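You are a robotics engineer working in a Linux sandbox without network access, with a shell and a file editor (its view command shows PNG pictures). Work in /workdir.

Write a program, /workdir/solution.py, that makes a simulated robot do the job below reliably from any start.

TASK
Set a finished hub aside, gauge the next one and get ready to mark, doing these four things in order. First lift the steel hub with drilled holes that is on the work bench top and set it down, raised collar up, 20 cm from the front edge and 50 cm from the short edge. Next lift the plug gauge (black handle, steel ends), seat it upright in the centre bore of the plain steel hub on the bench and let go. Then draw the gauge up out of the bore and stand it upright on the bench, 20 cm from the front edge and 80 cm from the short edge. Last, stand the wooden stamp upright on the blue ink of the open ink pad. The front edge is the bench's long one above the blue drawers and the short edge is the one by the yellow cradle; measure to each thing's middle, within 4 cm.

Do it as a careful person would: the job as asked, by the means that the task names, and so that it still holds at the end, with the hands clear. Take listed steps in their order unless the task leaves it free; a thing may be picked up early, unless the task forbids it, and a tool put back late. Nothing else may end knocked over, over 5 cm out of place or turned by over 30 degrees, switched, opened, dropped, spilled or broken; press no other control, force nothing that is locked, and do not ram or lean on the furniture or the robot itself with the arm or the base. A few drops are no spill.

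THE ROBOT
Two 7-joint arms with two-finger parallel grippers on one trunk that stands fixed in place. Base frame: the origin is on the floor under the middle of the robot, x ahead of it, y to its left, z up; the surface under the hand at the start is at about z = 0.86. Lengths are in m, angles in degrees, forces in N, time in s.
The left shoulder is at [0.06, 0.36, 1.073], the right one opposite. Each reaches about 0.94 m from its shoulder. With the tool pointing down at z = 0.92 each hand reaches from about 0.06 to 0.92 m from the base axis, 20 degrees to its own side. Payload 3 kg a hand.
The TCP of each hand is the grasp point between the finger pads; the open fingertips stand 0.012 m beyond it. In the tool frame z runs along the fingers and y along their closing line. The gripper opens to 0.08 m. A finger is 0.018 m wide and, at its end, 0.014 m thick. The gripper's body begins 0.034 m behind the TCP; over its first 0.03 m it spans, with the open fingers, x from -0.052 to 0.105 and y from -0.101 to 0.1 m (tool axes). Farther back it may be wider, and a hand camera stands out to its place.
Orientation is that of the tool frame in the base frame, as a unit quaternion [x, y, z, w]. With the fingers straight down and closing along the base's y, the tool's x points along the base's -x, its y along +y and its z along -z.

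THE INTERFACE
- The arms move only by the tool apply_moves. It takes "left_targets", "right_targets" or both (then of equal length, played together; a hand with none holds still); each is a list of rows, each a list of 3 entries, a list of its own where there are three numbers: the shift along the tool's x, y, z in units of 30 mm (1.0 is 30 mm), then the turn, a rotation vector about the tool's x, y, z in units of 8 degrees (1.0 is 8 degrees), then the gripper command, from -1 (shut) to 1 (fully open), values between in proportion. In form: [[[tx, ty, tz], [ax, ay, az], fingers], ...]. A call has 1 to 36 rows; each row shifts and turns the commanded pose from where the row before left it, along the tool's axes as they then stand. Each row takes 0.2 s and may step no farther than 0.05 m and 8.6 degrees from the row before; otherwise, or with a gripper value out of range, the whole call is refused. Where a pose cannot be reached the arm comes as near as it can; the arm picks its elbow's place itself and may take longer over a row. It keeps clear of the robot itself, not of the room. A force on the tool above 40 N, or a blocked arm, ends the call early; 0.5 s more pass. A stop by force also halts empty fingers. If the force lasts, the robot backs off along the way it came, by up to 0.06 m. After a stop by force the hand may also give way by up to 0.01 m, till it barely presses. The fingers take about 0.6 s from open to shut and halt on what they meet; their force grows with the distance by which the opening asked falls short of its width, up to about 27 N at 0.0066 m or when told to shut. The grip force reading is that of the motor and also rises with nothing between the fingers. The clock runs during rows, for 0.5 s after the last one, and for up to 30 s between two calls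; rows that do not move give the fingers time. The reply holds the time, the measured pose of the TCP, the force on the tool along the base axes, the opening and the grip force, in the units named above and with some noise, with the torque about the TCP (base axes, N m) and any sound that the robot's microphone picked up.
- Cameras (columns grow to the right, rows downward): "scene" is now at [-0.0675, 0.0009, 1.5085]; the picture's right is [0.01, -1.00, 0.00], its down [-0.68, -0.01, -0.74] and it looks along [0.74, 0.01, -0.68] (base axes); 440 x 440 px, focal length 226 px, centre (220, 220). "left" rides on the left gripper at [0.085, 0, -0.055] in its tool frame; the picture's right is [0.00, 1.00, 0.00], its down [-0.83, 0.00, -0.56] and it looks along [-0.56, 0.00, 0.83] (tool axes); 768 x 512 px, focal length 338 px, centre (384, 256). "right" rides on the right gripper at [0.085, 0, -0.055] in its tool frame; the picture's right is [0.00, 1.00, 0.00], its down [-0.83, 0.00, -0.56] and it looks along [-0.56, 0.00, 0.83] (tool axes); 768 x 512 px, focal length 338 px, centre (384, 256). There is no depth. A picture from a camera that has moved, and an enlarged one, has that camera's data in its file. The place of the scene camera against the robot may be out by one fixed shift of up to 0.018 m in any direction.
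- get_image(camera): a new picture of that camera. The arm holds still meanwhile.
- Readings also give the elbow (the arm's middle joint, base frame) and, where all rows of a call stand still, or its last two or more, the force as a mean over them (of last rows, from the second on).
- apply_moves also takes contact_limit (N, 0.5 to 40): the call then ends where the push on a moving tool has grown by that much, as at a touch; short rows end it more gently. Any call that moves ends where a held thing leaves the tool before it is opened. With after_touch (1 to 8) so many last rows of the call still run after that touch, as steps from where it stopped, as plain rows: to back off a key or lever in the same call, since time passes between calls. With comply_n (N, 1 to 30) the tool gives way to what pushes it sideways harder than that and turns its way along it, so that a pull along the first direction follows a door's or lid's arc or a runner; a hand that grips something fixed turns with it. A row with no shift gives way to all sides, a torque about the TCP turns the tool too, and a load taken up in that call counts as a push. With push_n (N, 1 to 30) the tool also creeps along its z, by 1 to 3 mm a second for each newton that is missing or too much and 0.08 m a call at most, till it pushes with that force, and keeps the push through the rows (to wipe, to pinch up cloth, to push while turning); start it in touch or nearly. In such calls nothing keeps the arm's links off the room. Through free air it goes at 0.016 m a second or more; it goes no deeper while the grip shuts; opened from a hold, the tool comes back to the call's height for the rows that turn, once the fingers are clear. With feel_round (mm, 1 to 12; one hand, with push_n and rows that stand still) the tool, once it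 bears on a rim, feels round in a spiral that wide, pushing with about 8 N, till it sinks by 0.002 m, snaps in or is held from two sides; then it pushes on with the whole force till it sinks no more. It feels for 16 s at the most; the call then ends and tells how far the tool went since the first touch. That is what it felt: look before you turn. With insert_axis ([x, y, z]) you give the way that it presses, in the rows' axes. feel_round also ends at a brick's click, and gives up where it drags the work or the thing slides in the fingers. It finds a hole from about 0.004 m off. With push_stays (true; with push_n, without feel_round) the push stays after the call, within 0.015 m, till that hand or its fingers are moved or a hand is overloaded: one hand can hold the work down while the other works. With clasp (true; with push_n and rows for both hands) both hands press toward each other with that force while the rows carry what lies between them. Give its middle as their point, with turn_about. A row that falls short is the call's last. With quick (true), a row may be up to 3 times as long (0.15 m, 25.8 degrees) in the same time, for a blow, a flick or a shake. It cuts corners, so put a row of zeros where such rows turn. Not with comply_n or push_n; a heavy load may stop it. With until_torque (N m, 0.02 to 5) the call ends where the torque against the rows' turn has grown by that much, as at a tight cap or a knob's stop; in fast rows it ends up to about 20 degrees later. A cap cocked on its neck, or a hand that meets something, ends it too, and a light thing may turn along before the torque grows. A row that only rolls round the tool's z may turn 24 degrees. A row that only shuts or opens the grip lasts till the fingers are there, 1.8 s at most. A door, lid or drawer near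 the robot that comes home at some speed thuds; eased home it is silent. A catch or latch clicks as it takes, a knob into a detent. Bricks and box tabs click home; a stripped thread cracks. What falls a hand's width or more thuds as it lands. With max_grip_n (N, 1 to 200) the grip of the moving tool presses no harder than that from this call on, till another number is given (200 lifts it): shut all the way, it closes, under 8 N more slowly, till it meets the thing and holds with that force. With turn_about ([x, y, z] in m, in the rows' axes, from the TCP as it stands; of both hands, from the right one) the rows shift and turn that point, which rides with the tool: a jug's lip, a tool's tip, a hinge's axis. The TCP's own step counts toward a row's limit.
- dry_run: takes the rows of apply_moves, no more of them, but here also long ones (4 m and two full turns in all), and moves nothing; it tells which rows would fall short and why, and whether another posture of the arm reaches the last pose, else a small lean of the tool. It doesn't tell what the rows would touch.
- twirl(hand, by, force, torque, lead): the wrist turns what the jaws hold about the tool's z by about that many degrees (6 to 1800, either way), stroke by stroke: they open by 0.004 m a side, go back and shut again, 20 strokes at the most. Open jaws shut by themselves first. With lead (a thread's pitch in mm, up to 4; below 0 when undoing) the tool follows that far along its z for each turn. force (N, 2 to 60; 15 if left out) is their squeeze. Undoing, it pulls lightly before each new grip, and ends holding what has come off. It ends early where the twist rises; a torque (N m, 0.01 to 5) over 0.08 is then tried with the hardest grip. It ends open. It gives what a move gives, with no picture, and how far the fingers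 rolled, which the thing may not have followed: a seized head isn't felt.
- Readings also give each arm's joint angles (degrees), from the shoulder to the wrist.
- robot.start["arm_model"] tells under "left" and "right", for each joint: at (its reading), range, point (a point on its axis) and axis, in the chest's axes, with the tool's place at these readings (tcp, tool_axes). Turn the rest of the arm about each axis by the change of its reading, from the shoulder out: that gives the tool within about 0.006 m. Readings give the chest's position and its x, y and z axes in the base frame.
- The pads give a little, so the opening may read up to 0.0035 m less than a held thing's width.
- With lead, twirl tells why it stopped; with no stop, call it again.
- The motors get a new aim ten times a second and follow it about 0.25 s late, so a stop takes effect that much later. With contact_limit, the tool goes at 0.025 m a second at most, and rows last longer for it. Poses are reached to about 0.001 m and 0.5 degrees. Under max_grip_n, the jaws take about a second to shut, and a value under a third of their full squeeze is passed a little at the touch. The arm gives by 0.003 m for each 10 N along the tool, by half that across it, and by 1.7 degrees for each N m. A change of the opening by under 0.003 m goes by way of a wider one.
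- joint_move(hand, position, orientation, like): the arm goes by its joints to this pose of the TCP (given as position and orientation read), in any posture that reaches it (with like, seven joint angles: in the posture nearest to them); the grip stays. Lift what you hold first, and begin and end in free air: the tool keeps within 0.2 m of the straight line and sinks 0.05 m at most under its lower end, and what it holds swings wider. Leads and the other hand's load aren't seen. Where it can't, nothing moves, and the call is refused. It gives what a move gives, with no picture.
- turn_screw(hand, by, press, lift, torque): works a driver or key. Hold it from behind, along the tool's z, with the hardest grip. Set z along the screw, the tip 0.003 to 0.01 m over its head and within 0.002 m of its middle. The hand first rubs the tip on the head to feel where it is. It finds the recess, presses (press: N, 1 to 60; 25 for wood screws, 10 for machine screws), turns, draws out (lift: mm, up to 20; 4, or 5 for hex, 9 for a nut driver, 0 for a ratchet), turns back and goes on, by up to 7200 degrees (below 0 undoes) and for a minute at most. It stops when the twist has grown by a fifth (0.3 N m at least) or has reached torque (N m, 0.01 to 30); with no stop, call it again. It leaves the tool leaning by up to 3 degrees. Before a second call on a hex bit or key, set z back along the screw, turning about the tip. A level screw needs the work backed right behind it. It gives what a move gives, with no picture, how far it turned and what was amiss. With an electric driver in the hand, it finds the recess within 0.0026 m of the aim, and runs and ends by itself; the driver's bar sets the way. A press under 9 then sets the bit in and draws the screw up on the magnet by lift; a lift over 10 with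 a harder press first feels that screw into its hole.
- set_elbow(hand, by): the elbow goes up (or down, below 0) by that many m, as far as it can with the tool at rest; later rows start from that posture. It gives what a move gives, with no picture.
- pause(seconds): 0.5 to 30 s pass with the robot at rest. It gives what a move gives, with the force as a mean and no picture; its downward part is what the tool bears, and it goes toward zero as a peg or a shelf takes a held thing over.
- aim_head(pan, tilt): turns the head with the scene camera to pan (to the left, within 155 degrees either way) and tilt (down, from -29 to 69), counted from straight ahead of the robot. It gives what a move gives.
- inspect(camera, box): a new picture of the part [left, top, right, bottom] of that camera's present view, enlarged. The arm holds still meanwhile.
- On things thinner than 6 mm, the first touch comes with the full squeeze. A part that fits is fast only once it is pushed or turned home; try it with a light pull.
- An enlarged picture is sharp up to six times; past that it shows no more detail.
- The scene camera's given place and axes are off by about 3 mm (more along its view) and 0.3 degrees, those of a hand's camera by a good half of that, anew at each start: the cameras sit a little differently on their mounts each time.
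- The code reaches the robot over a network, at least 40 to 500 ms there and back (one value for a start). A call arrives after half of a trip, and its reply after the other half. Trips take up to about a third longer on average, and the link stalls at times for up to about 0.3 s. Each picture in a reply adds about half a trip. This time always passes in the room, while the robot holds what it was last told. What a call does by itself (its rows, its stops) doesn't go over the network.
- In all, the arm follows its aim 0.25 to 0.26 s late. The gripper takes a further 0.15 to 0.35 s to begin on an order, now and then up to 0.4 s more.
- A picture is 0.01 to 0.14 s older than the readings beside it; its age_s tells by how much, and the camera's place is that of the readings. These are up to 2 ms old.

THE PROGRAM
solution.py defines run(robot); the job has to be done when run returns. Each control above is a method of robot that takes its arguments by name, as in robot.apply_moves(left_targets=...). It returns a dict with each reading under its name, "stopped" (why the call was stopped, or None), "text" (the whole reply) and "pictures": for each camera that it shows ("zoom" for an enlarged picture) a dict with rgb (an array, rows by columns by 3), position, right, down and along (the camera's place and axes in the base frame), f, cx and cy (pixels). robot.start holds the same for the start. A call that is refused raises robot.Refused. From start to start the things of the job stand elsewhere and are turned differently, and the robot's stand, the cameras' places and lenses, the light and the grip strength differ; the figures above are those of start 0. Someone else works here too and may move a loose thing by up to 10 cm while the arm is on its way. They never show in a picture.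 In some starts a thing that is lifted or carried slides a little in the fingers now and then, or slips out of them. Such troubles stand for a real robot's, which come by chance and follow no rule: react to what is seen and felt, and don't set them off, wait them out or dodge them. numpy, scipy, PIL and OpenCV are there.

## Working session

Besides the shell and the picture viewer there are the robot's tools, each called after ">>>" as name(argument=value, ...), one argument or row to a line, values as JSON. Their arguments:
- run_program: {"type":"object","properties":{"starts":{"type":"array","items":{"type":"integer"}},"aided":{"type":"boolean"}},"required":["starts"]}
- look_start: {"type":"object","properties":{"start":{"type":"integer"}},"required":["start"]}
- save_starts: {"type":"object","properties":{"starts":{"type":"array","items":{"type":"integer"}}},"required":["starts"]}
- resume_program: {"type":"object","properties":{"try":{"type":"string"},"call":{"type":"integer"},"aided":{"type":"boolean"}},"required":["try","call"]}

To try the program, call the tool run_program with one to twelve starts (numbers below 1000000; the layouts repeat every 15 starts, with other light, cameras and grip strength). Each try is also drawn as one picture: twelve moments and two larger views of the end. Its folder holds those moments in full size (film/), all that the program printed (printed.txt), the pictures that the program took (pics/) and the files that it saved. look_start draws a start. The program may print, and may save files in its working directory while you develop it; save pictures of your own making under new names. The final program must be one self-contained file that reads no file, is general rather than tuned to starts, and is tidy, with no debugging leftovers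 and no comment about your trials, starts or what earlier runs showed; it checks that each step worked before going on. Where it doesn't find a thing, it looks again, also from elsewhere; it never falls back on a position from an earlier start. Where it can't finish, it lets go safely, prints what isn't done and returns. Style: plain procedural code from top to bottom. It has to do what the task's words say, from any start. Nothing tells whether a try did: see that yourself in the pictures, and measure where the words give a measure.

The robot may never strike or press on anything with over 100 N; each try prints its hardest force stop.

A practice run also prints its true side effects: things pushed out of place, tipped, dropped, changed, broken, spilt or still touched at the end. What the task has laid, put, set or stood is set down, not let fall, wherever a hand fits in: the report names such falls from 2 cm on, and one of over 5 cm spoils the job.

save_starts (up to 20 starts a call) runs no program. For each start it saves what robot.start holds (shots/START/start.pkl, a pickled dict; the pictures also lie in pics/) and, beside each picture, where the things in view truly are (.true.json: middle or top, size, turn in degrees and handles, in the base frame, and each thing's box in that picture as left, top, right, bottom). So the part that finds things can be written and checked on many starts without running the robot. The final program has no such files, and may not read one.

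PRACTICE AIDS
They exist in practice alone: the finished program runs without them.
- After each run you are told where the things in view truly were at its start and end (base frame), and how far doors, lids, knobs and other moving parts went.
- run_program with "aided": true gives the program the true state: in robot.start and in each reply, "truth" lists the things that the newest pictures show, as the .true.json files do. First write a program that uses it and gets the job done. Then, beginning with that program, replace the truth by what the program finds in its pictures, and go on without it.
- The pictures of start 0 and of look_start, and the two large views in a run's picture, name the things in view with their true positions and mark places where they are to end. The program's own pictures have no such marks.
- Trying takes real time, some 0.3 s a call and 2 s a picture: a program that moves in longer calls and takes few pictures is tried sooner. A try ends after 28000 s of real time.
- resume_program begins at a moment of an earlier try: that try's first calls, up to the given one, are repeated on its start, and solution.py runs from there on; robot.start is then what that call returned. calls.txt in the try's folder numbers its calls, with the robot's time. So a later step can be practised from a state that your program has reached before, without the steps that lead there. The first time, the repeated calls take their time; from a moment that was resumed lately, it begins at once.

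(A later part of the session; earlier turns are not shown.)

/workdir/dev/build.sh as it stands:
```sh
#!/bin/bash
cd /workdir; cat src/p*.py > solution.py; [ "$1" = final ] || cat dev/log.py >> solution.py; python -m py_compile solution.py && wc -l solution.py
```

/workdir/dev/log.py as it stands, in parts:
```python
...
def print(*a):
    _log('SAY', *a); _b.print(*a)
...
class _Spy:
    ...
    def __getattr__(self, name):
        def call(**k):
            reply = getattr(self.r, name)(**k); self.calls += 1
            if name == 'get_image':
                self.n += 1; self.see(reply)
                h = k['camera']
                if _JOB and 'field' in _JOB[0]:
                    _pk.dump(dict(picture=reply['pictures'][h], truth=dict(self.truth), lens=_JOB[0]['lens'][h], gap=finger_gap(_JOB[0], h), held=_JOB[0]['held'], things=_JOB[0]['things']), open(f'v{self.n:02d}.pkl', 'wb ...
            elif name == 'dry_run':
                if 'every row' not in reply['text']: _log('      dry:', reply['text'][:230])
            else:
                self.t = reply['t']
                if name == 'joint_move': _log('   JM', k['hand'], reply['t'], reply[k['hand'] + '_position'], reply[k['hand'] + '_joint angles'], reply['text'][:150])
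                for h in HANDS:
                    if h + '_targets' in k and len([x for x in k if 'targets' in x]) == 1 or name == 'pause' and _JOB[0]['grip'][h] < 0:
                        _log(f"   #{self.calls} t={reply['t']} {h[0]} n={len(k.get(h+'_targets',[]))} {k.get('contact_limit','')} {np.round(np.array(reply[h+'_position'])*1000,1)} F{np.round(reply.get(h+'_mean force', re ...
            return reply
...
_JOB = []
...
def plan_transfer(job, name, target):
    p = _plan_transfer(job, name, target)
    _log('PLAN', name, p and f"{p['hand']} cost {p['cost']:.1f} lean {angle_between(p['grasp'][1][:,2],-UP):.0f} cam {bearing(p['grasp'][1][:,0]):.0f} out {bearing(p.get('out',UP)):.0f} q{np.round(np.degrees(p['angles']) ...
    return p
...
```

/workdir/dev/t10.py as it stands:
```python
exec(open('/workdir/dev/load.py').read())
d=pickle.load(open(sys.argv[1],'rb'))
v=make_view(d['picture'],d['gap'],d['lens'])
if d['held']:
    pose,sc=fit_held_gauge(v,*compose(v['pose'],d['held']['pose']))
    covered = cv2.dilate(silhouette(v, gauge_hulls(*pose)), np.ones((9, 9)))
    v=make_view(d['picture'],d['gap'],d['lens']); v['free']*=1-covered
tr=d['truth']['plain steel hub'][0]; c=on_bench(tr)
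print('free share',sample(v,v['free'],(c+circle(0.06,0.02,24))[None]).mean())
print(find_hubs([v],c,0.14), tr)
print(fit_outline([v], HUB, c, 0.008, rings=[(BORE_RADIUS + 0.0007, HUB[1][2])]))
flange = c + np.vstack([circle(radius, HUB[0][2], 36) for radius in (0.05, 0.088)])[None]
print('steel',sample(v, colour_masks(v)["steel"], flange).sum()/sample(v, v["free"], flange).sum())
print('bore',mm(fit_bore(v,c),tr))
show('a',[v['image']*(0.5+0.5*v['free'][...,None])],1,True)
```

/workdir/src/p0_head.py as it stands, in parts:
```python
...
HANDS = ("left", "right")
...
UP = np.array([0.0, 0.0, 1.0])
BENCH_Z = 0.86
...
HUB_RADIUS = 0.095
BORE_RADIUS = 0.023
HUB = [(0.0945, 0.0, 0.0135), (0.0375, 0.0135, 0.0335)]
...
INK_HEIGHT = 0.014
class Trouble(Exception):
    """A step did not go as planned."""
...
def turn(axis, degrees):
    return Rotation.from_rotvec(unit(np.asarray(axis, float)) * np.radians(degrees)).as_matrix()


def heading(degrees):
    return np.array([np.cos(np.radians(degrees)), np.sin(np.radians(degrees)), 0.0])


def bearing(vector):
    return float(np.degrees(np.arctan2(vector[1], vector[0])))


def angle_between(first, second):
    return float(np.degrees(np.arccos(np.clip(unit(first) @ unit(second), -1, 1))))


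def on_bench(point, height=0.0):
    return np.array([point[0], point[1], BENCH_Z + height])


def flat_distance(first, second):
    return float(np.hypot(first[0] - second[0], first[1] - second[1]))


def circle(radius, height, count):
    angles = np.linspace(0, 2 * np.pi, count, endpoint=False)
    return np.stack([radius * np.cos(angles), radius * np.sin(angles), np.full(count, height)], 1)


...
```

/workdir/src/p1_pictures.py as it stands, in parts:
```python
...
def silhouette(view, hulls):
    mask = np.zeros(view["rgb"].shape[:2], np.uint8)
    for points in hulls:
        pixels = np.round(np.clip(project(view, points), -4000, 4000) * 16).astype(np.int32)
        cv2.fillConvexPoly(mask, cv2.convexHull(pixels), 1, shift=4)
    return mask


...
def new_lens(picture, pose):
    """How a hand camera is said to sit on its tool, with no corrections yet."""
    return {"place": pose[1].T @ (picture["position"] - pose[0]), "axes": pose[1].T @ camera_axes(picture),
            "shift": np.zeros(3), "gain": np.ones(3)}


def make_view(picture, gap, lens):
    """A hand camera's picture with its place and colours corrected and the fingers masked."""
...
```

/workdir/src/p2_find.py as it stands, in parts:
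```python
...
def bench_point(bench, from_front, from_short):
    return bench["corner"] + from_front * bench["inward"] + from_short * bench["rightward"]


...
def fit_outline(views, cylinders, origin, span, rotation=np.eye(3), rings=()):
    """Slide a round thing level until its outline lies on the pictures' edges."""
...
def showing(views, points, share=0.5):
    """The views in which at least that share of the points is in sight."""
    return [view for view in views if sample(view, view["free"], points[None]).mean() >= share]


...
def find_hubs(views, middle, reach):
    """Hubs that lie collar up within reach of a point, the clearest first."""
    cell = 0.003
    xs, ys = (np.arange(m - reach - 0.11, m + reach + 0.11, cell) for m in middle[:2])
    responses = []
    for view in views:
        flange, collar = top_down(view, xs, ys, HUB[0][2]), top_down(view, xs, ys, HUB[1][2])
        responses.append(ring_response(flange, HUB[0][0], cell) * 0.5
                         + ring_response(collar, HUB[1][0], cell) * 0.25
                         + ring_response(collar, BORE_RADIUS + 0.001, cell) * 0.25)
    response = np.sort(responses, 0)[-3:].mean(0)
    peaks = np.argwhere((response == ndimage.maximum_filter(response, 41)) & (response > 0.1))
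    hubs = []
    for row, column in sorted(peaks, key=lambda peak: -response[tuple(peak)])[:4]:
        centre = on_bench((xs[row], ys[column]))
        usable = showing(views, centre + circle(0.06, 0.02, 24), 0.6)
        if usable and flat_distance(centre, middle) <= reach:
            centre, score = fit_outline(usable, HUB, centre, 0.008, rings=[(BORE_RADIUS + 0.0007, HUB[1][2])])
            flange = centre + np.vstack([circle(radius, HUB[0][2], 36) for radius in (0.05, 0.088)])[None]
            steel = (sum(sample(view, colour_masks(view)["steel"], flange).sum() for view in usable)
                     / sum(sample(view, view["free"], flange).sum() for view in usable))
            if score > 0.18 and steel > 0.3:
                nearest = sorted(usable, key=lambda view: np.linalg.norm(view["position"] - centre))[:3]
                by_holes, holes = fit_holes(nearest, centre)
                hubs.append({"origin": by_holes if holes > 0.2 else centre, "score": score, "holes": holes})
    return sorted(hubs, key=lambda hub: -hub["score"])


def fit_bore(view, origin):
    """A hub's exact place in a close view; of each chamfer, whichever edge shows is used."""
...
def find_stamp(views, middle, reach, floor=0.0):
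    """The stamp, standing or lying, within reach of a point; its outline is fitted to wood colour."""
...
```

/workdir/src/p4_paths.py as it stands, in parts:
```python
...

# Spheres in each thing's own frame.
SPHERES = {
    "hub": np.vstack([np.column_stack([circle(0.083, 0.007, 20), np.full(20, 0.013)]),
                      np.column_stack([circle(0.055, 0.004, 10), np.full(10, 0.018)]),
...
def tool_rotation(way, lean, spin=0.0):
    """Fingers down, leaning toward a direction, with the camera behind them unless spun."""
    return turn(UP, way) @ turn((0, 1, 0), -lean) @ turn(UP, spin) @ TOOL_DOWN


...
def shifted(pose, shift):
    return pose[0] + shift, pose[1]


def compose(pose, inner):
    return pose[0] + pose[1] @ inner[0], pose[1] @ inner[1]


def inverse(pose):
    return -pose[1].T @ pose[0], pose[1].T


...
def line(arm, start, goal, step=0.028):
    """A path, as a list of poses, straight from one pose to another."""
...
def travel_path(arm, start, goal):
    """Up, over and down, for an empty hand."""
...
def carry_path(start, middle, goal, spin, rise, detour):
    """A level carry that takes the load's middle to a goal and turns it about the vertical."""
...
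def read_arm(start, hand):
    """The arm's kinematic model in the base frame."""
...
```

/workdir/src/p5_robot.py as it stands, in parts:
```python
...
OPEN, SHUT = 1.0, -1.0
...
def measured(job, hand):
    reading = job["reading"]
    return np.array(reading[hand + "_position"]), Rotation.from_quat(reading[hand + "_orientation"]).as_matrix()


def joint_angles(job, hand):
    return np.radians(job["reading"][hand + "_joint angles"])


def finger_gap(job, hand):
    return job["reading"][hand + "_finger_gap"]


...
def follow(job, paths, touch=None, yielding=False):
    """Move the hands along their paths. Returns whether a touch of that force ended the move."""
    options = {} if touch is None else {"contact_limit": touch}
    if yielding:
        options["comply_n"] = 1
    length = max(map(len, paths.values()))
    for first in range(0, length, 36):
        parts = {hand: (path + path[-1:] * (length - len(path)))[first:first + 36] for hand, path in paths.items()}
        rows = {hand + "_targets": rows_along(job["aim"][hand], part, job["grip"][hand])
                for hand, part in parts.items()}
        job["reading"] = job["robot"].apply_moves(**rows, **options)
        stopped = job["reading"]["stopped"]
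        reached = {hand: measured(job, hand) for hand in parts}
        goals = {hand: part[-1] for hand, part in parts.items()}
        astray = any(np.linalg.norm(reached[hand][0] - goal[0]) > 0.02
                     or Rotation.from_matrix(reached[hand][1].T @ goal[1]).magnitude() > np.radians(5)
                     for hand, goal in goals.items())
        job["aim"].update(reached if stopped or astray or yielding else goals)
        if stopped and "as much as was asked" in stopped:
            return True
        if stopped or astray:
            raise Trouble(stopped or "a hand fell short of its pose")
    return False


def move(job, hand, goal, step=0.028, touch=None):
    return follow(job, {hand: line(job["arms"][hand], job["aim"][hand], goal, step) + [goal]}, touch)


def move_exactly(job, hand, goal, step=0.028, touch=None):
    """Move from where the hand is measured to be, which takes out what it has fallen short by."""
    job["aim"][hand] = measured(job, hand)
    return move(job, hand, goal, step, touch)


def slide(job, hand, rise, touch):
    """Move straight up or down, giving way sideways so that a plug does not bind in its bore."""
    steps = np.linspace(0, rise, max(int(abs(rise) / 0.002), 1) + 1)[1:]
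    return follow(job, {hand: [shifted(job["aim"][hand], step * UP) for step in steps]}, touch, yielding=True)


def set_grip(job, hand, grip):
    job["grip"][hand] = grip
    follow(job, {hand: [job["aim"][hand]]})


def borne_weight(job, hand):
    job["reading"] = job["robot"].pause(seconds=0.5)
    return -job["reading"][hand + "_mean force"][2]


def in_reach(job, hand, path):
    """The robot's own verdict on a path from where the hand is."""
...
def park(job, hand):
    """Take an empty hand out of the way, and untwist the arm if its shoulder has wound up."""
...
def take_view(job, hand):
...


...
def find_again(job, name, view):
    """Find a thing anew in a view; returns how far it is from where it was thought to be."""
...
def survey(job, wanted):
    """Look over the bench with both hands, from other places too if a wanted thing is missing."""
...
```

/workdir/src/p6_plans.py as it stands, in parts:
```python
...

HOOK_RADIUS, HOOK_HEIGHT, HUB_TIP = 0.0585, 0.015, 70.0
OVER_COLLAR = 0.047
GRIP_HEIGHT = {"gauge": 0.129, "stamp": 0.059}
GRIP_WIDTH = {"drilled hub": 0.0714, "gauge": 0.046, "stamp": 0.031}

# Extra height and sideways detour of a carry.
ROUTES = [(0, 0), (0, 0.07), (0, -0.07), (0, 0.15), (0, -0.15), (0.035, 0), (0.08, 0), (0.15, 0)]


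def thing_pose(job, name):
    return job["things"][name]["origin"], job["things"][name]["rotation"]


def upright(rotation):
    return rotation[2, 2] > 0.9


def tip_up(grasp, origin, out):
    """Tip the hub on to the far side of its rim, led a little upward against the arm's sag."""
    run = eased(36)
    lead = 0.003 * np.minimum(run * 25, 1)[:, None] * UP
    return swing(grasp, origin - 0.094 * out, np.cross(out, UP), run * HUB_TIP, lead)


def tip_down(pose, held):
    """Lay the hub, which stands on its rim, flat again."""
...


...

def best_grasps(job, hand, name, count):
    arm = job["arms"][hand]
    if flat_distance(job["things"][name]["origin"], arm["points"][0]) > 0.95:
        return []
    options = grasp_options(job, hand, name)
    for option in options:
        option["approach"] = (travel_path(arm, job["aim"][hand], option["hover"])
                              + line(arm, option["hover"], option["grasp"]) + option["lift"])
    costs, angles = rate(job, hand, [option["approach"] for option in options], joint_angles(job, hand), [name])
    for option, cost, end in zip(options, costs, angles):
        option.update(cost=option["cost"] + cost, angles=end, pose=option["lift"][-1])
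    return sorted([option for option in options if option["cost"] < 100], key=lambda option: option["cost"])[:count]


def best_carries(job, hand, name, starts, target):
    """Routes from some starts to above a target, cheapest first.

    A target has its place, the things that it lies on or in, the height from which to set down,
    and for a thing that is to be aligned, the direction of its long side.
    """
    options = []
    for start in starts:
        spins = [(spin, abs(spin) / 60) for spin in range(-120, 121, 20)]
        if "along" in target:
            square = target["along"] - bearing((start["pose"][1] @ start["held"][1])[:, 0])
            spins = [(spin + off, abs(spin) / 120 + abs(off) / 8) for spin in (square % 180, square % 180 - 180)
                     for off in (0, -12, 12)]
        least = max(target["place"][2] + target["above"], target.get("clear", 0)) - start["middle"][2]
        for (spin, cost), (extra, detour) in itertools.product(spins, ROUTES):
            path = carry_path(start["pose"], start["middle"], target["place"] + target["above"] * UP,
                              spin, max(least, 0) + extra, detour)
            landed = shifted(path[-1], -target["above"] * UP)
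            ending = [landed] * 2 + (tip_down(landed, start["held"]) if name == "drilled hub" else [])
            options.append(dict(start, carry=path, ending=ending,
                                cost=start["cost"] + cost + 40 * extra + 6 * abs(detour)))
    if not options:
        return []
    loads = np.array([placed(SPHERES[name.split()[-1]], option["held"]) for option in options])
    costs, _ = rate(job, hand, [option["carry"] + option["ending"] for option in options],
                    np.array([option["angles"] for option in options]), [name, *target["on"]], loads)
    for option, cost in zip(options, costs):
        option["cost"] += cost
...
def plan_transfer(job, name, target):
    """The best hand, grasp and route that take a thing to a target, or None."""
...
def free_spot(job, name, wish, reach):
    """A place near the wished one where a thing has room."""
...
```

View /workdir/dev/a.png

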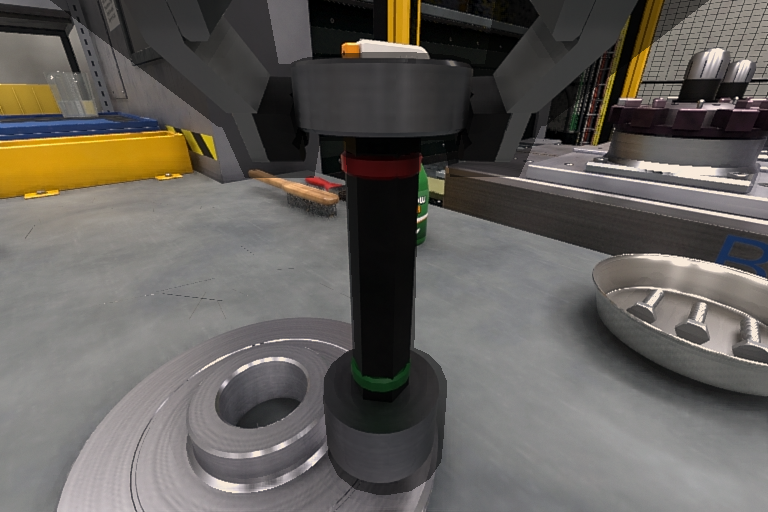

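```bash
cd /workdir && cp -r src src_old_hook && python - <<'EOF'
import re
def sub(path, old, new, count=1):
    s=open(path).read()
    assert old in s, (path, old[:60])
    open(path,'w').write(s.replace(old,new,count))

# ---- plans
p='src/p6_plans.py'
sub(p,'''HOOK_RADIUS, HOOK_HEIGHT, HUB_TIP = 0.0585, 0.015, 70.0
OVER_COLLAR = 0.047
GRIP_HEIGHT = {"gauge": 0.129, "stamp": 0.059}
GRIP_WIDTH = {"drilled hub": 0.0714, "gauge": 0.046, "stamp": 0.031}
''','''OVER_COLLAR = 0.047

# Where each thing is gripped, the gap and the command that hold it, the leans of the hand by
# preference, and the push that tells that the thing is down. The hub is too heavy for the pads,
# so the fingers are spread inside its bore, where their backs bite harder.
GRIPS = {
    "drilled hub": {"height": 0.030, "gap": 0.014, "hold": OPEN, "leans": (0, 5, 10, 16), "touch": 22},
    "gauge": {"height": 0.129, "gap": 0.046, "hold": SHUT, "leans": (20, 12, 30, 40, 50, 58), "touch": 5},
    "stamp": {"height": 0.059, "gap": 0.031, "hold": SHUT, "leans": (15, 0, 30, 45), "touch": 3},
}
''')
s=open(p).read()
a=s.index('def tip_up'); b=s.index('def best_grasps')
s=s[:a]+'''def backed_off(pose):
    """The pose from which the hand comes at a grasp, and from which it sees the thing."""
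    lean = angle_between(pose[1][:, 2], -UP)
    return shifted(pose, -(0.08 + lean / 700) * pose[1][:, 2])


def grasp_options(job, hand, name):
    """Grasps of a standing thing, each with a cost."""
    origin, rotation = thing_pose(job, name)
    radial = bearing(origin - job["arms"][hand]["points"][0])
    leans = GRIPS[name]["leans"]
    options = []
    for way, lean in itertools.product(range(-105, 106, 15), leans):
        grasp = (origin + GRIPS[name]["height"] * UP, tool_rotation(radial + way, lean))
        options.append({"hand": hand, "grasp": grasp, "middle": origin,
                        "held": compose(inverse(grasp), (origin, rotation)),
                        "cost": abs(way) / 60 + 4 * abs(lean - leans[0]) / np.ptp(leans)})
    return options


'''+s[b:]
open(p,'w').write(s)
sub(p,'''        option["approach"] = (travel_path(arm, job["aim"][hand], option["hover"])
                              + line(arm, option["hover"], option["grasp"]) + option["lift"])
''','''        hover = backed_off(option["grasp"])
        option["approach"] = travel_path(arm, job["aim"][hand], hover) + line(arm, hover, option["grasp"])
''')
sub(p,'angles=end, pose=option["lift"][-1])','angles=end)')
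sub(p,'''(start["pose"][1] @ start["held"][1])''','''(start["grasp"][1] @ start["held"][1])''')
sub(p,'''carry_path(start["pose"], start''','''carry_path(start["grasp"], start''')
sub(p,'''            landed = shifted(path[-1], -target["above"] * UP)
            ending = [landed] * 2 + (tip_down(landed, start["held"]) if name == "drilled hub" else [])
''','''            ending = [shifted(path[-1], -target["above"] * UP)] * 2
''')

# ---- paths
sub('src/p4_paths.py','''# Spheres in each thing's own frame.
SPHERES = {
    "hub": np.vstack([np.column_stack([circle(0.083, 0.007, 20), np.full(20, 0.013)]),''','''# Spheres in each thing's own frame. The hub's reach below it by as much as the arm sags under it.
SPHERES = {
    "hub": np.vstack([np.column_stack([circle(0.079, 0.002, 20), np.full(20, 0.017)]),''')
sub('src/p5_robot.py','goal[0]) > 0.02\n','goal[0]) > 0.025\n')

# ---- hubs partly covered
p='src/p2_find.py'
sub(p,'''    for row, column in sorted(peaks, key=lambda peak: -response[tuple(peak)])[:4]:
        centre = on_bench((xs[row], ys[column]))
        usable = showing(views, centre + circle(0.06, 0.02, 24), 0.6)
        if usable and flat_distance(centre, middle) <= reach:
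            centre, score = fit_outline(usable, HUB, centre, 0.008, rings=[(BORE_RADIUS + 0.0007, HUB[1][2])])
''','''    guesses = [(xs[row], ys[column]) for row, column in sorted(peaks, key=lambda peak: -response[tuple(peak)])]
    for centre in map(on_bench, guesses[:4] + [middle]):
        ring = centre + circle(0.06, 0.02, 24)
        usable = showing(views, ring, 0.6) or showing(views, ring, 0.4)
        if usable and flat_distance(centre, middle) <= reach:
            centre, score = fit_outline(usable, HUB, centre, 0.008, rings=[(BORE_RADIUS + 0.0007, HUB[1][2])])
''')
EOF
cat > src/p7_steps.py <<'EOF'


# ---------------------------------------------------------------- handling

def go_to(job, hand, pose):
    """Bring an empty hand to a pose, with the other one out of the way."""
    park(job, HANDS[1 - HANDS.index(hand)])
    follow(job, {hand: travel_path(job["arms"][hand], job["aim"][hand], pose) + [pose]})


def still_held(job):
    held = job["held"]
    return bool(held) and abs(finger_gap(job, held["hand"]) - GRIPS[held["name"]]["gap"]) < 0.007


def check_grip(job):
    if not still_held(job):
        raise Trouble(f"the {job['held']['name']} is not in the fingers")


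def close_in(job, name, plan):
    """Come at a thing, looking at it twice on the way, and grip it. False if it has been moved."""
    hand, hover = plan["hand"], backed_off(plan["grasp"])
    planned = job["things"][name]["rotation"][:, 2]
    go_to(job, hand, hover)
    for share in (0.45, 0.0):
        find_again(job, name, take_view(job, hand))
        origin, rotation = thing_pose(job, name)
        if flat_distance(origin, plan["middle"]) > 0.015 or angle_between(rotation[:, 2], planned) > 12:
            move(job, hand, hover)
            return False
        grasp = shifted(plan["grasp"], origin - plan["middle"])
        if share:
            move_exactly(job, hand, shifted(grasp, share * (hover[0] - plan["grasp"][0])), 0.015)
    set_grip(job, hand, -GRIPS[name]["hold"])
    if move_exactly(job, hand, grasp, 0.006, touch=8):
        raise Trouble(f"the fingers met something on their way to the {name}")
    job["held"] = {"hand": hand, "name": name, "pose": compose(inverse(grasp), (origin, rotation))}
    set_grip(job, hand, GRIPS[name]["hold"])
    check_grip(job)
    return True


def pick_up(job, name, target_of):
    """Grip a thing in a way that lets the hand take it to its target. Returns that hand."""
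    for _ in range(5):
        if not upright(job["things"][name]["rotation"]):
            raise Trouble(f"the {name} is lying")
        plan = plan_transfer(job, name, target_of(job))
        if plan is None:
            raise Trouble(f"no clear way to move the {name}")
        if close_in(job, name, plan):
            return plan["hand"]
    raise Trouble(f"the {name} does not stay in place")


def held_pose(job):
    return compose(job["aim"][job["held"]["hand"]], job["held"]["pose"])


def carry(job, target, short=0.0):
    """Take the held thing to just above a target, or that far short of it."""
    hand, name = job["held"]["hand"], job["held"]["name"]
    start = {"grasp": job["aim"][hand], "angles": joint_angles(job, hand), "held": job["held"]["pose"],
             "middle": held_pose(job)[0], "cost": 0.0}
    for route in best_carries(job, hand, name, [start], target)[:8]:
        if in_reach(job, hand, route["carry"] + route["ending"]):
            path = [pose for pose in route["carry"] if flat_distance(pose[0], route["carry"][-1][0]) >= short]
            follow(job, {hand: path + path[-1:]})
            check_grip(job)
            return
    raise Trouble(f"no clear way to carry the {name}")


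def look_at_held(job):
    """Measure how the gauge or the stamp sits in the fingers; gives the view with it masked."""
    hand, name = job["held"]["hand"], job["held"]["name"]
    view = take_view(job, hand)
    fit, hulls = (fit_held_gauge, gauge_hulls) if name == "gauge" else (fit_held_stamp, stamp_hulls)
    pose, score = fit(view, *compose(view["pose"], job["held"]["pose"]))
    if score < 0.25:
        raise Trouble(f"the {name} is not seen in the fingers")
    job["held"]["pose"] = compose(inverse(view["pose"]), pose)
    covered = cv2.dilate(silhouette(view, hulls(*pose)), np.ones((9, 9)))
    view = make_view(view["picture"], view["gap"], job["lens"][hand])
    view["free"] *= 1 - covered
    return view


def standing_at(job, place, spin=0.0):
    """The tool's pose in which the held thing stands upright at a place."""
    rotation = held_pose(job)[1]
    level = turn(UP, spin) @ turn(np.cross(rotation[:, 2], UP), angle_between(rotation[:, 2], UP)) @ rotation
    return compose((place, level), inverse(job["held"]["pose"]))


def set_down(job, target, spin=0.0):
    """Level the held thing above a target, lower it until it is borne, and let go."""
    hand, name = job["held"]["hand"], job["held"]["name"]
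    move(job, hand, standing_at(job, target["place"] + target["above"] * UP, spin), 0.01)
    if not move(job, hand, standing_at(job, target["place"] - 0.012 * UP), 0.005, touch=GRIPS[name]["touch"]):
        raise Trouble(f"nothing bears the {name}")
    if held_pose(job)[0][2] > target["place"][2] + 0.012:
        raise Trouble(f"the {name} met something on its way down")
    let_go(job, hand)


def let_go(job, hand):
    """Release the grip and draw the hand back, so that it sees what it has left."""
    if job["held"] and job["held"]["hand"] == hand:
        set_grip(job, hand, -GRIPS[job["held"]["name"]]["hold"] if still_held(job) else OPEN)
        job["held"] = None
        follow(job, {hand: [job["aim"][hand]] * 2})
    move(job, hand, shifted(backed_off(job["aim"][hand]), 0.015 * UP), 0.01)
    set_grip(job, hand, OPEN)


def check_standing(job, hand, name, place, tolerance):
    job["things"][name] = {"origin": place, "rotation": np.eye(3)}
    if find_again(job, name, take_view(job, hand)) > tolerance or not upright(job["things"][name]["rotation"]):
        raise Trouble(f"the {name} does not stand where it should")


# ---------------------------------------------------------------- the four steps

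def hub_target(job):
    return {"place": free_spot(job, "drilled hub", bench_point(job["bench"], 0.2, 0.5), 0.02),
            "on": [], "above": 0.054}


def set_hub_aside(job):
    hand = pick_up(job, "drilled hub", hub_target)
    target = hub_target(job)
    move(job, hand, shifted(job["aim"][hand], target["above"] * UP), 0.005)
    if borne_weight(job, hand) < 22:
        raise Trouble("the hub does not hang on the hand")
    carry(job, target)
    set_down(job, target)
    check_standing(job, hand, "drilled hub", target["place"], 0.018)


def bore_target(job):
    return {"place": job["things"]["plain hub"]["origin"], "on": ["plain hub"], "above": OVER_COLLAR}


def bench_target(job, place):
    target = {"place": place, "on": [], "above": 0.026}
    if flat_distance(job["things"]["gauge"]["origin"], job["things"]["plain hub"]["origin"]) < HUB_RADIUS:
        target.update(on=["plain hub"], clear=BENCH_Z + OVER_COLLAR)
    return target


def stand_gauge(job, wish, reach):
    """Lift the gauge, from the bore or the bench, and stand it on the bench near a wished place."""
    def target_of(job):
        return bench_target(job, free_spot(job, "gauge", wish, reach))

    hand = pick_up(job, "gauge", target_of)
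    target = target_of(job)
    if target["on"]:
        draw_up(job, hand)
    carry(job, target)
    look_at_held(job)
    set_down(job, target)
    check_standing(job, hand, "gauge", target["place"], 0.018)


def look_at_bore(job, hand):
    """Hold the gauge beside the plain hub's collar and measure both. Returns the bore's place."""
    for _ in range(4):
        target = bore_target(job)
        if flat_distance(held_pose(job)[0], target["place"]) > 0.1:
            carry(job, target, 0.08)
        side, fingers = job["aim"][hand][1][:, 1], job["aim"][hand][1][:, 2]
        aside = 0.066 * side * np.sign(side @ (held_pose(job)[0] - target["place"]))
        place = target["place"] + target["above"] * UP + aside - 0.085 * fingers * (1, 1, 0)
        move(job, hand, standing_at(job, place), 0.012)
        view = look_at_held(job)
        if find_again(job, "plain hub", view) < 0.03:
            return fit_bore(view, job["things"]["plain hub"]["origin"])
    raise Trouble("the plain hub does not stay in place")


def try_bore(job, hand, place):
    """Lower the gauge into the bore, taken to be at that place. Returns whether it is seated."""
    for height in (0.041, 0.038):
        if move_exactly(job, hand, standing_at(job, place + height * UP), 0.012, touch=4):
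            return False
    for force in (10, 14, 18):
        slide(job, hand, BENCH_Z - 0.006 - held_pose(job)[0][2], force)
        if not 0.004 < held_pose(job)[0][2] - BENCH_Z < 0.029:
            break
    else:
        look_at_held(job)
    return held_pose(job)[0][2] < BENCH_Z + 0.004


def draw_up(job, hand):
    """Raise the gauge out of the bore, or off its rim, until it hangs clear of the collar."""
    for _ in range(4):
        if held_pose(job)[0][2] > BENCH_Z + 0.031:
            move(job, hand, standing_at(job, on_bench(held_pose(job)[0], OVER_COLLAR)), 0.006)
            return
        slide(job, hand, BENCH_Z + OVER_COLLAR - held_pose(job)[0][2], 20)
        check_grip(job)
        look_at_held(job)
    raise Trouble("the gauge sticks in the bore")


def gauge_the_hub(job):
    if plan_transfer(job, "gauge", bore_target(job)) is None:
        stand_gauge(job, bench_point(job["bench"], 0.33, 0.82), 0.07)
    hand = pick_up(job, "gauge", bore_target)
    for radius, first in ((0.002, 0), (0.002, 60), (0.0036, 30), (0.0036, 90)):
        bore = look_at_bore(job, hand)
        draw_up(job, hand)
        for nudge in [np.zeros(3)] + [radius * heading(first + way) for way in (0, 120, 240)]:
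            if try_bore(job, hand, bore + nudge):
                let_go(job, hand)
                check_standing(job, hand, "gauge", bore, 0.008)
                return
            draw_up(job, hand)
    raise Trouble("the gauge does not go into the bore")


def put_gauge_back(job):
    stand_gauge(job, bench_point(job["bench"], 0.2, 0.8), 0.02)


def ink_target(job):
    origin, rotation = thing_pose(job, "ink")
    return {"place": origin, "on": ["ink"], "above": 0.016, "along": bearing(rotation[:, 0])}


def ink_the_stamp(job):
    hand = pick_up(job, "stamp", ink_target)
    for _ in range(4):
        carry(job, ink_target(job))
        moved = find_again(job, "ink", look_at_held(job))
        target = ink_target(job)
        askew = (target["along"] - bearing(held_pose(job)[1][:, 0]) + 90) % 180 - 90
        if moved < 0.02 and abs(askew) < 25:
            break
    else:
        raise Trouble("the ink pad does not stay in place")
    set_down(job, target, askew - np.clip(askew, -10, 10))
    found = find_stamp([take_view(job, hand)], target["place"], 0.1, INK_HEIGHT)
    if not found or not upright(found["rotation"]) or flat_distance(found["origin"], target["place"]) > 0.012:
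        raise Trouble("the stamp does not stand on the ink")
    job["things"]["stamp"] = found


def clear_hands(job):
    """Set down whatever is held, open the fingers and take the hands away."""
    try:
        if still_held(job):
            hand, name = job["held"]["hand"], job["held"]["name"]
            move(job, hand, shifted(job["aim"][hand], -0.2 * UP), 0.005, touch=GRIPS[name]["touch"])
    except Trouble as trouble:
        print("While setting down:", trouble)
    for hand in HANDS:
        try:
            if job["grip"][hand] == SHUT or job["aim"][hand][0][2] < BENCH_Z + 0.16:
                let_go(job, hand)
            park(job, hand)
        except Trouble as trouble:
            print("While drawing back:", trouble)


STEPS = [("set the drilled hub aside", set_hub_aside, ["drilled hub"]),
         ("seat the gauge in the plain hub", gauge_the_hub, ["gauge", "plain hub"]),
         ("stand the gauge on the bench", put_gauge_back, ["gauge", "plain hub"]),
         ("stand the stamp on the ink", ink_the_stamp, ["stamp", "ink"])]


def run(robot):
    start = robot.start
    job = {"robot": robot, "reading": start, "held": None, "things": {}, "grip": dict.fromkeys(HANDS, OPEN),
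           "arms": {hand: read_arm(start, hand) for hand in HANDS}}
    job["aim"] = {hand: (measured(job, hand)[0], job["arms"][hand]["tool"]) for hand in HANDS}
    job["lens"] = {hand: new_lens(start["pictures"][hand], job["aim"][hand]) for hand in HANDS}
    for number, (label, step, needed) in enumerate(STEPS):
        for attempt in range(5):
            try:
                if attempt or any(name not in job["things"] for name in needed):
                    survey(job, needed)
                step(job)
                break
            except (Trouble, robot.Refused) as trouble:
                print(f"Trying to {label}: {trouble}")
                clear_hands(job)
        else:
            print("Not done:", "; ".join(label for label, _, _ in STEPS[number:]))
            return
    clear_hands(job)
    print("All four steps are done.")
EOF
python - <<'EOF'
def sub(path, old, new, count=1):
    s=open(path).read()
    assert old in s, (path, old[:60])
    open(path,'w').write(s.replace(old,new,count))
sub('/workdir/src/p5_robot.py','''def set_grip(job, hand, grip):
    job["grip"][hand] = grip
    follow(job, {hand: [job["aim"][hand]]})
''','''def set_grip(job, hand, grip):
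    if job["grip"][hand] != grip:
        job["grip"][hand] = grip
        follow(job, {hand: [job["aim"][hand]]})
''')
sub('/workdir/dev/log.py',"or name == 'pause' and _JOB[0]['grip'][h] < 0","or name == 'pause' and _JOB[0]['held'] and _JOB[0]['held']['hand'] == h")
sub('/workdir/dev/log.py',"gap {reply[h+'_finger_gap']*1000:.1f} {_short","gap {reply[h+'_finger_gap']*1000:.1f} N{reply[h+'_grip_force']:.0f} {_short")
sub('/workdir/dev/log.py'," out {bearing(p.get('out',UP)):.0f}","")
EOF
dev/build.sh; python dev/t10.py runs/016_start2/v14.pkl
```

```text
1564 solution.py
free share 0.625
[{'origin': array([ 0.6523, -0.1417,  0.86  ]), 'score': 0.24140379911363938, 'holes': 0.07590947265026463}, {'origin': array([ 0.6513, -0.14  ,  0.86  ]), 'score': 0.24068823258590788, 'holes': 0.07766867235918991}] [0.653, -0.14, 0.877]
(array([ 0.6523, -0.1417,  0.86  ]), 0.24140379911363938)
steel 0.9819421
bore [-0.2  0.4]
```

>>> run_program(
  starts=[1,2,3,4],
  aided=true,
)

```text
start 1: the program ran to its end; ended at 250 s after 89 calls; force stops 0; side effects: none; picture: runs/026_start1/film.png
truly, at the start (base frame, m): drilled steel hub middle [0.736, 0.253, 0.877], turned -172.0 degrees; work bench top [0.79, -0.3, 0.86], turned -90.0 degrees; bore plug gauge middle [0.786, 0.044, 0.93], turned -93.0 degrees; hub bore top [0.753, -0.224, 0.86], turned 64.0 degrees; rubber stamp middle [0.555, -0.226, 0.899], turned 116.0 degrees; ink pad top [0.496, -0.422, 0.874], turned -21.0 degrees; ink pad middle [0.509, -0.388, 0.868], turned -21.0 degrees; plain steel hub middle [0.753, -0.224, 0.877], turned 104.0 degrees; left bench drawer middle [0.541, 0.2, 0.731], slid to 0.0 (shut 0.0, open 0.34)
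truly, at the end (base frame, m): drilled steel hub middle [0.572, 0.271, 0.877], turned -172.0 degrees; work bench top [0.79, -0.3, 0.86], turned -90.0 degrees; bore plug gauge middle [0.57, -0.028, 0.93], turned -93.0 degrees; hub bore top [0.753, -0.224, 0.86], turned 64.0 degrees; rubber stamp middle [0.492, -0.426, 0.913], turned 159.0 degrees; ink pad top [0.496, -0.422, 0.874], turned -21.0 degrees; ink pad middle [0.509, -0.388, 0.868], turned -21.0 degrees
truly, parts that move: left bench drawer slides from 0 (shut) to 340 (open) mm: 0 at the start, 0 to 0 on the way, 0 at the end; small spray bottle trigger turns from 0 (shut) to 20 (open) degrees: -0 at the start, -0 to -0 on the way, -0 at the end; right bench drawer slides from 0 (shut) to 340 (open) mm: 0 at the start, 0 to 0 on the way, 0 at the end
All four steps are done.

start 2: the program ran to its end; ended at 458 s after 182 calls; force stops 2, the hardest at 40 N; side effects: none; picture: runs/026_start2/film.png
truly, at the start (base frame, m): drilled steel hub middle [0.657, 0.223, 0.877], turned 36.0 degrees; work bench top [0.64, -0.25, 0.86], turned -90.0 degrees; bore plug gauge middle [0.888, -0.098, 0.93], turned -170.0 degrees; hub bore top [0.653, -0.14, 0.86], turned 16.0 degrees; rubber stamp middle [0.338, -0.24, 0.899], turned -26.0 degrees; ink pad top [0.356, -0.374, 0.874], turned -121.0 degrees; small spray bottle trigger middle [0.861, 0.02, 1.04], turned to -0.0 degrees (shut 0.0, open 20.0); plain steel hub middle [0.653, -0.14, 0.877], turned 56.0 degrees; ink pad middle [0.387, -0.392, 0.868], turned -121.0 degrees; small spray bottle middle [0.89, 0.01, 0.972], turned -20.0 degrees; wire brush middle [0.89, 0.27, 0.88], turned -87.0 degrees
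truly, at the end (base frame, m): drilled steel hub middle [0.422, 0.316, 0.877], turned 37.0 degrees; work bench top [0.64, -0.25, 0.86], turned -90.0 degrees; bore plug gauge middle [0.421, 0.017, 0.93], turned -170.0 degrees; hub bore top [0.653, -0.14, 0.86], turned 16.0 degrees; rubber stamp middle [0.367, -0.369, 0.913], turned 63.0 degrees; ink pad top [0.356, -0.374, 0.874], turned -121.0 degrees; feeder index button middle [0.625, -0.645, 0.93], slid to -0.0 (shut 0.0, open 0.004); ink pad middle [0.387, -0.392, 0.868], turned -121.0 degrees; mark button middle [0.625, -0.718, 0.93], slid to -0.0 (shut 0.0, open 0.004)
truly, parts that move: small spray bottle trigger turns from 0 (shut) to 20 (open) degrees: -0 at the start, -0 to -0 on the way, -0 at the end; feeder index button slides from 0 (shut) to 4 (open) mm: -0 at the start, -0 to -0 on the way, -0 at the end; mark button slides from 0 (shut) to 4 (open) mm: -0 at the start, -0 to -0 on the way, -0 at the end; left bench drawer slides from 0 (shut) to 340 (open) mm: 0 at the start, 0 to 0 on the way, 0 at the end; right bench drawer slides from 0 (shut) to 340 (open) mm: 0 at the start, 0 to 0 on the way, 0 at the end
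Trying to set the drilled hub aside: stopped in row 12 (left hand): the force on the tool passed its limit at 40 N (the readings are from after the stop); the commanded pose is now the measured one
Trying to set the drilled hub aside: nothing bears the drilled hub
While setting down: stopped in row 7 (right hand): the force on the tool passed its limit at 40 N (the readings are from after the stop); the commanded pose is now the measured one
All four steps are done.

start 3: the program ran to its end; ended at 248 s after 91 calls; force stops 0; side effects: none; picture: runs/026_start3/film.png
truly, at the start (base frame, m): drilled steel hub middle [0.848, 0.31, 0.877], turned 163.0 degrees; work bench top [0.79, -0.25, 0.86], turned -90.0 degrees; bore plug gauge middle [0.63, 0.1, 0.93], turned 108.0 degrees; hub bore top [0.798, -0.013, 0.86], turned -37.0 degrees; rubber stamp middle [0.418, -0.103, 0.899], turned 98.0 degrees; ink pad top [0.658, -0.375, 0.874], turned 112.0 degrees; ink pad middle [0.625, -0.389, 0.868], turned 112.0 degrees; plain steel hub middle [0.798, -0.013, 0.877], turned 3.0 degrees; left bench drawer middle [0.541, 0.25, 0.731], slid to 0.0 (shut 0.0, open 0.34); right bench drawer middle [0.541, -0.47, 0.731], slid to 0.0 (shut 0.0, open 0.34)
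truly, at the end (base frame, m): drilled steel hub middle [0.573, 0.318, 0.877], turned 163.0 degrees; work bench top [0.79, -0.25, 0.86], turned -90.0 degrees; bore plug gauge middle [0.571, 0.017, 0.93], turned 109.0 degrees; hub bore top [0.798, -0.013, 0.86], turned -37.0 degrees; rubber stamp middle [0.657, -0.381, 0.913], turned 116.0 degrees; ink pad top [0.658, -0.375, 0.874], turned 112.0 degrees
truly, parts that move: left bench drawer slides from 0 (shut) to 340 (open) mm: 0 at the start, 0 to 0 on the way, 0 at the end; right bench drawer slides from 0 (shut) to 340 (open) mm: 0 at the start, 0 to 0 on the way, 0 at the end; small spray bottle trigger turns from 0 (shut) to 20 (open) degrees: -0 at the start, -0 to -0 on the way, -0 at the end; feeder index button slides from 0 (shut) to 4 (open) mm: -0 at the start, -0 to -0 on the way, -0 at the end; mark button slides from 0 (shut) to 4 (open) mm: -0 at the start, -0 to -0 on the way, -0 at the end; reset button slides from 0 (shut) to 4 (open) mm: -0 at the start, -0 to -0 on the way, -0 at the end
All four steps are done.

start 4: the program ran to its end; ended at 736 s after 303 calls; force stops 0; side effects: none; picture: runs/026_start4/film.png
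truly, at the start (base frame, m): drilled steel hub middle [0.715, 0.107, 0.877], turned -144.0 degrees; work bench top [0.69, -0.3, 0.86], turned -90.0 degrees; bore plug gauge middle [0.529, 0.099, 0.93], turned 7.0 degrees; hub bore top [0.7, -0.247, 0.86], turned -126.0 degrees; rubber stamp middle [0.421, -0.172, 0.899], turned 111.0 degrees; ink pad top [0.599, -0.42, 0.874], turned 156.0 degrees; ink pad middle [0.584, -0.453, 0.868], turned 156.0 degrees; plain steel hub middle [0.7, -0.247, 0.877], turned -86.0 degrees
truly, at the end (base frame, m): drilled steel hub middle [0.471, 0.269, 0.877], turned -143.0 degrees; work bench top [0.69, -0.3, 0.86], turned -90.0 degrees; bore plug gauge middle [0.685, -0.252, 0.957], turned -1.0 degrees; hub bore top [0.7, -0.247, 0.86], turned -126.0 degrees; rubber stamp middle [0.421, -0.172, 0.899], turned 111.0 degrees; ink pad top [0.599, -0.42, 0.874], turned 156.0 degrees
truly, parts that move: small spray bottle trigger turns from 0 (shut) to 20 (open) degrees: -0 at the start, -0 to -0 on the way, -0 at the end; left bench drawer slides from 0 (shut) to 340 (open) mm: 0 at the start, 0 to 0 on the way, 0 at the end
Trying to seat the gauge in the plain hub: the gauge does not go into the bore
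Trying to seat the gauge in the plain hub: not found: gauge
Trying to seat the gauge in the plain hub: not found: gauge
Trying to seat the gauge in the plain hub: not found: gauge
Trying to seat the gauge in the plain hub: the gauge is not in sight where it was
Not done: seat the gauge in the plain hub; stand the gauge on the bench; stand the stamp on the ink
```

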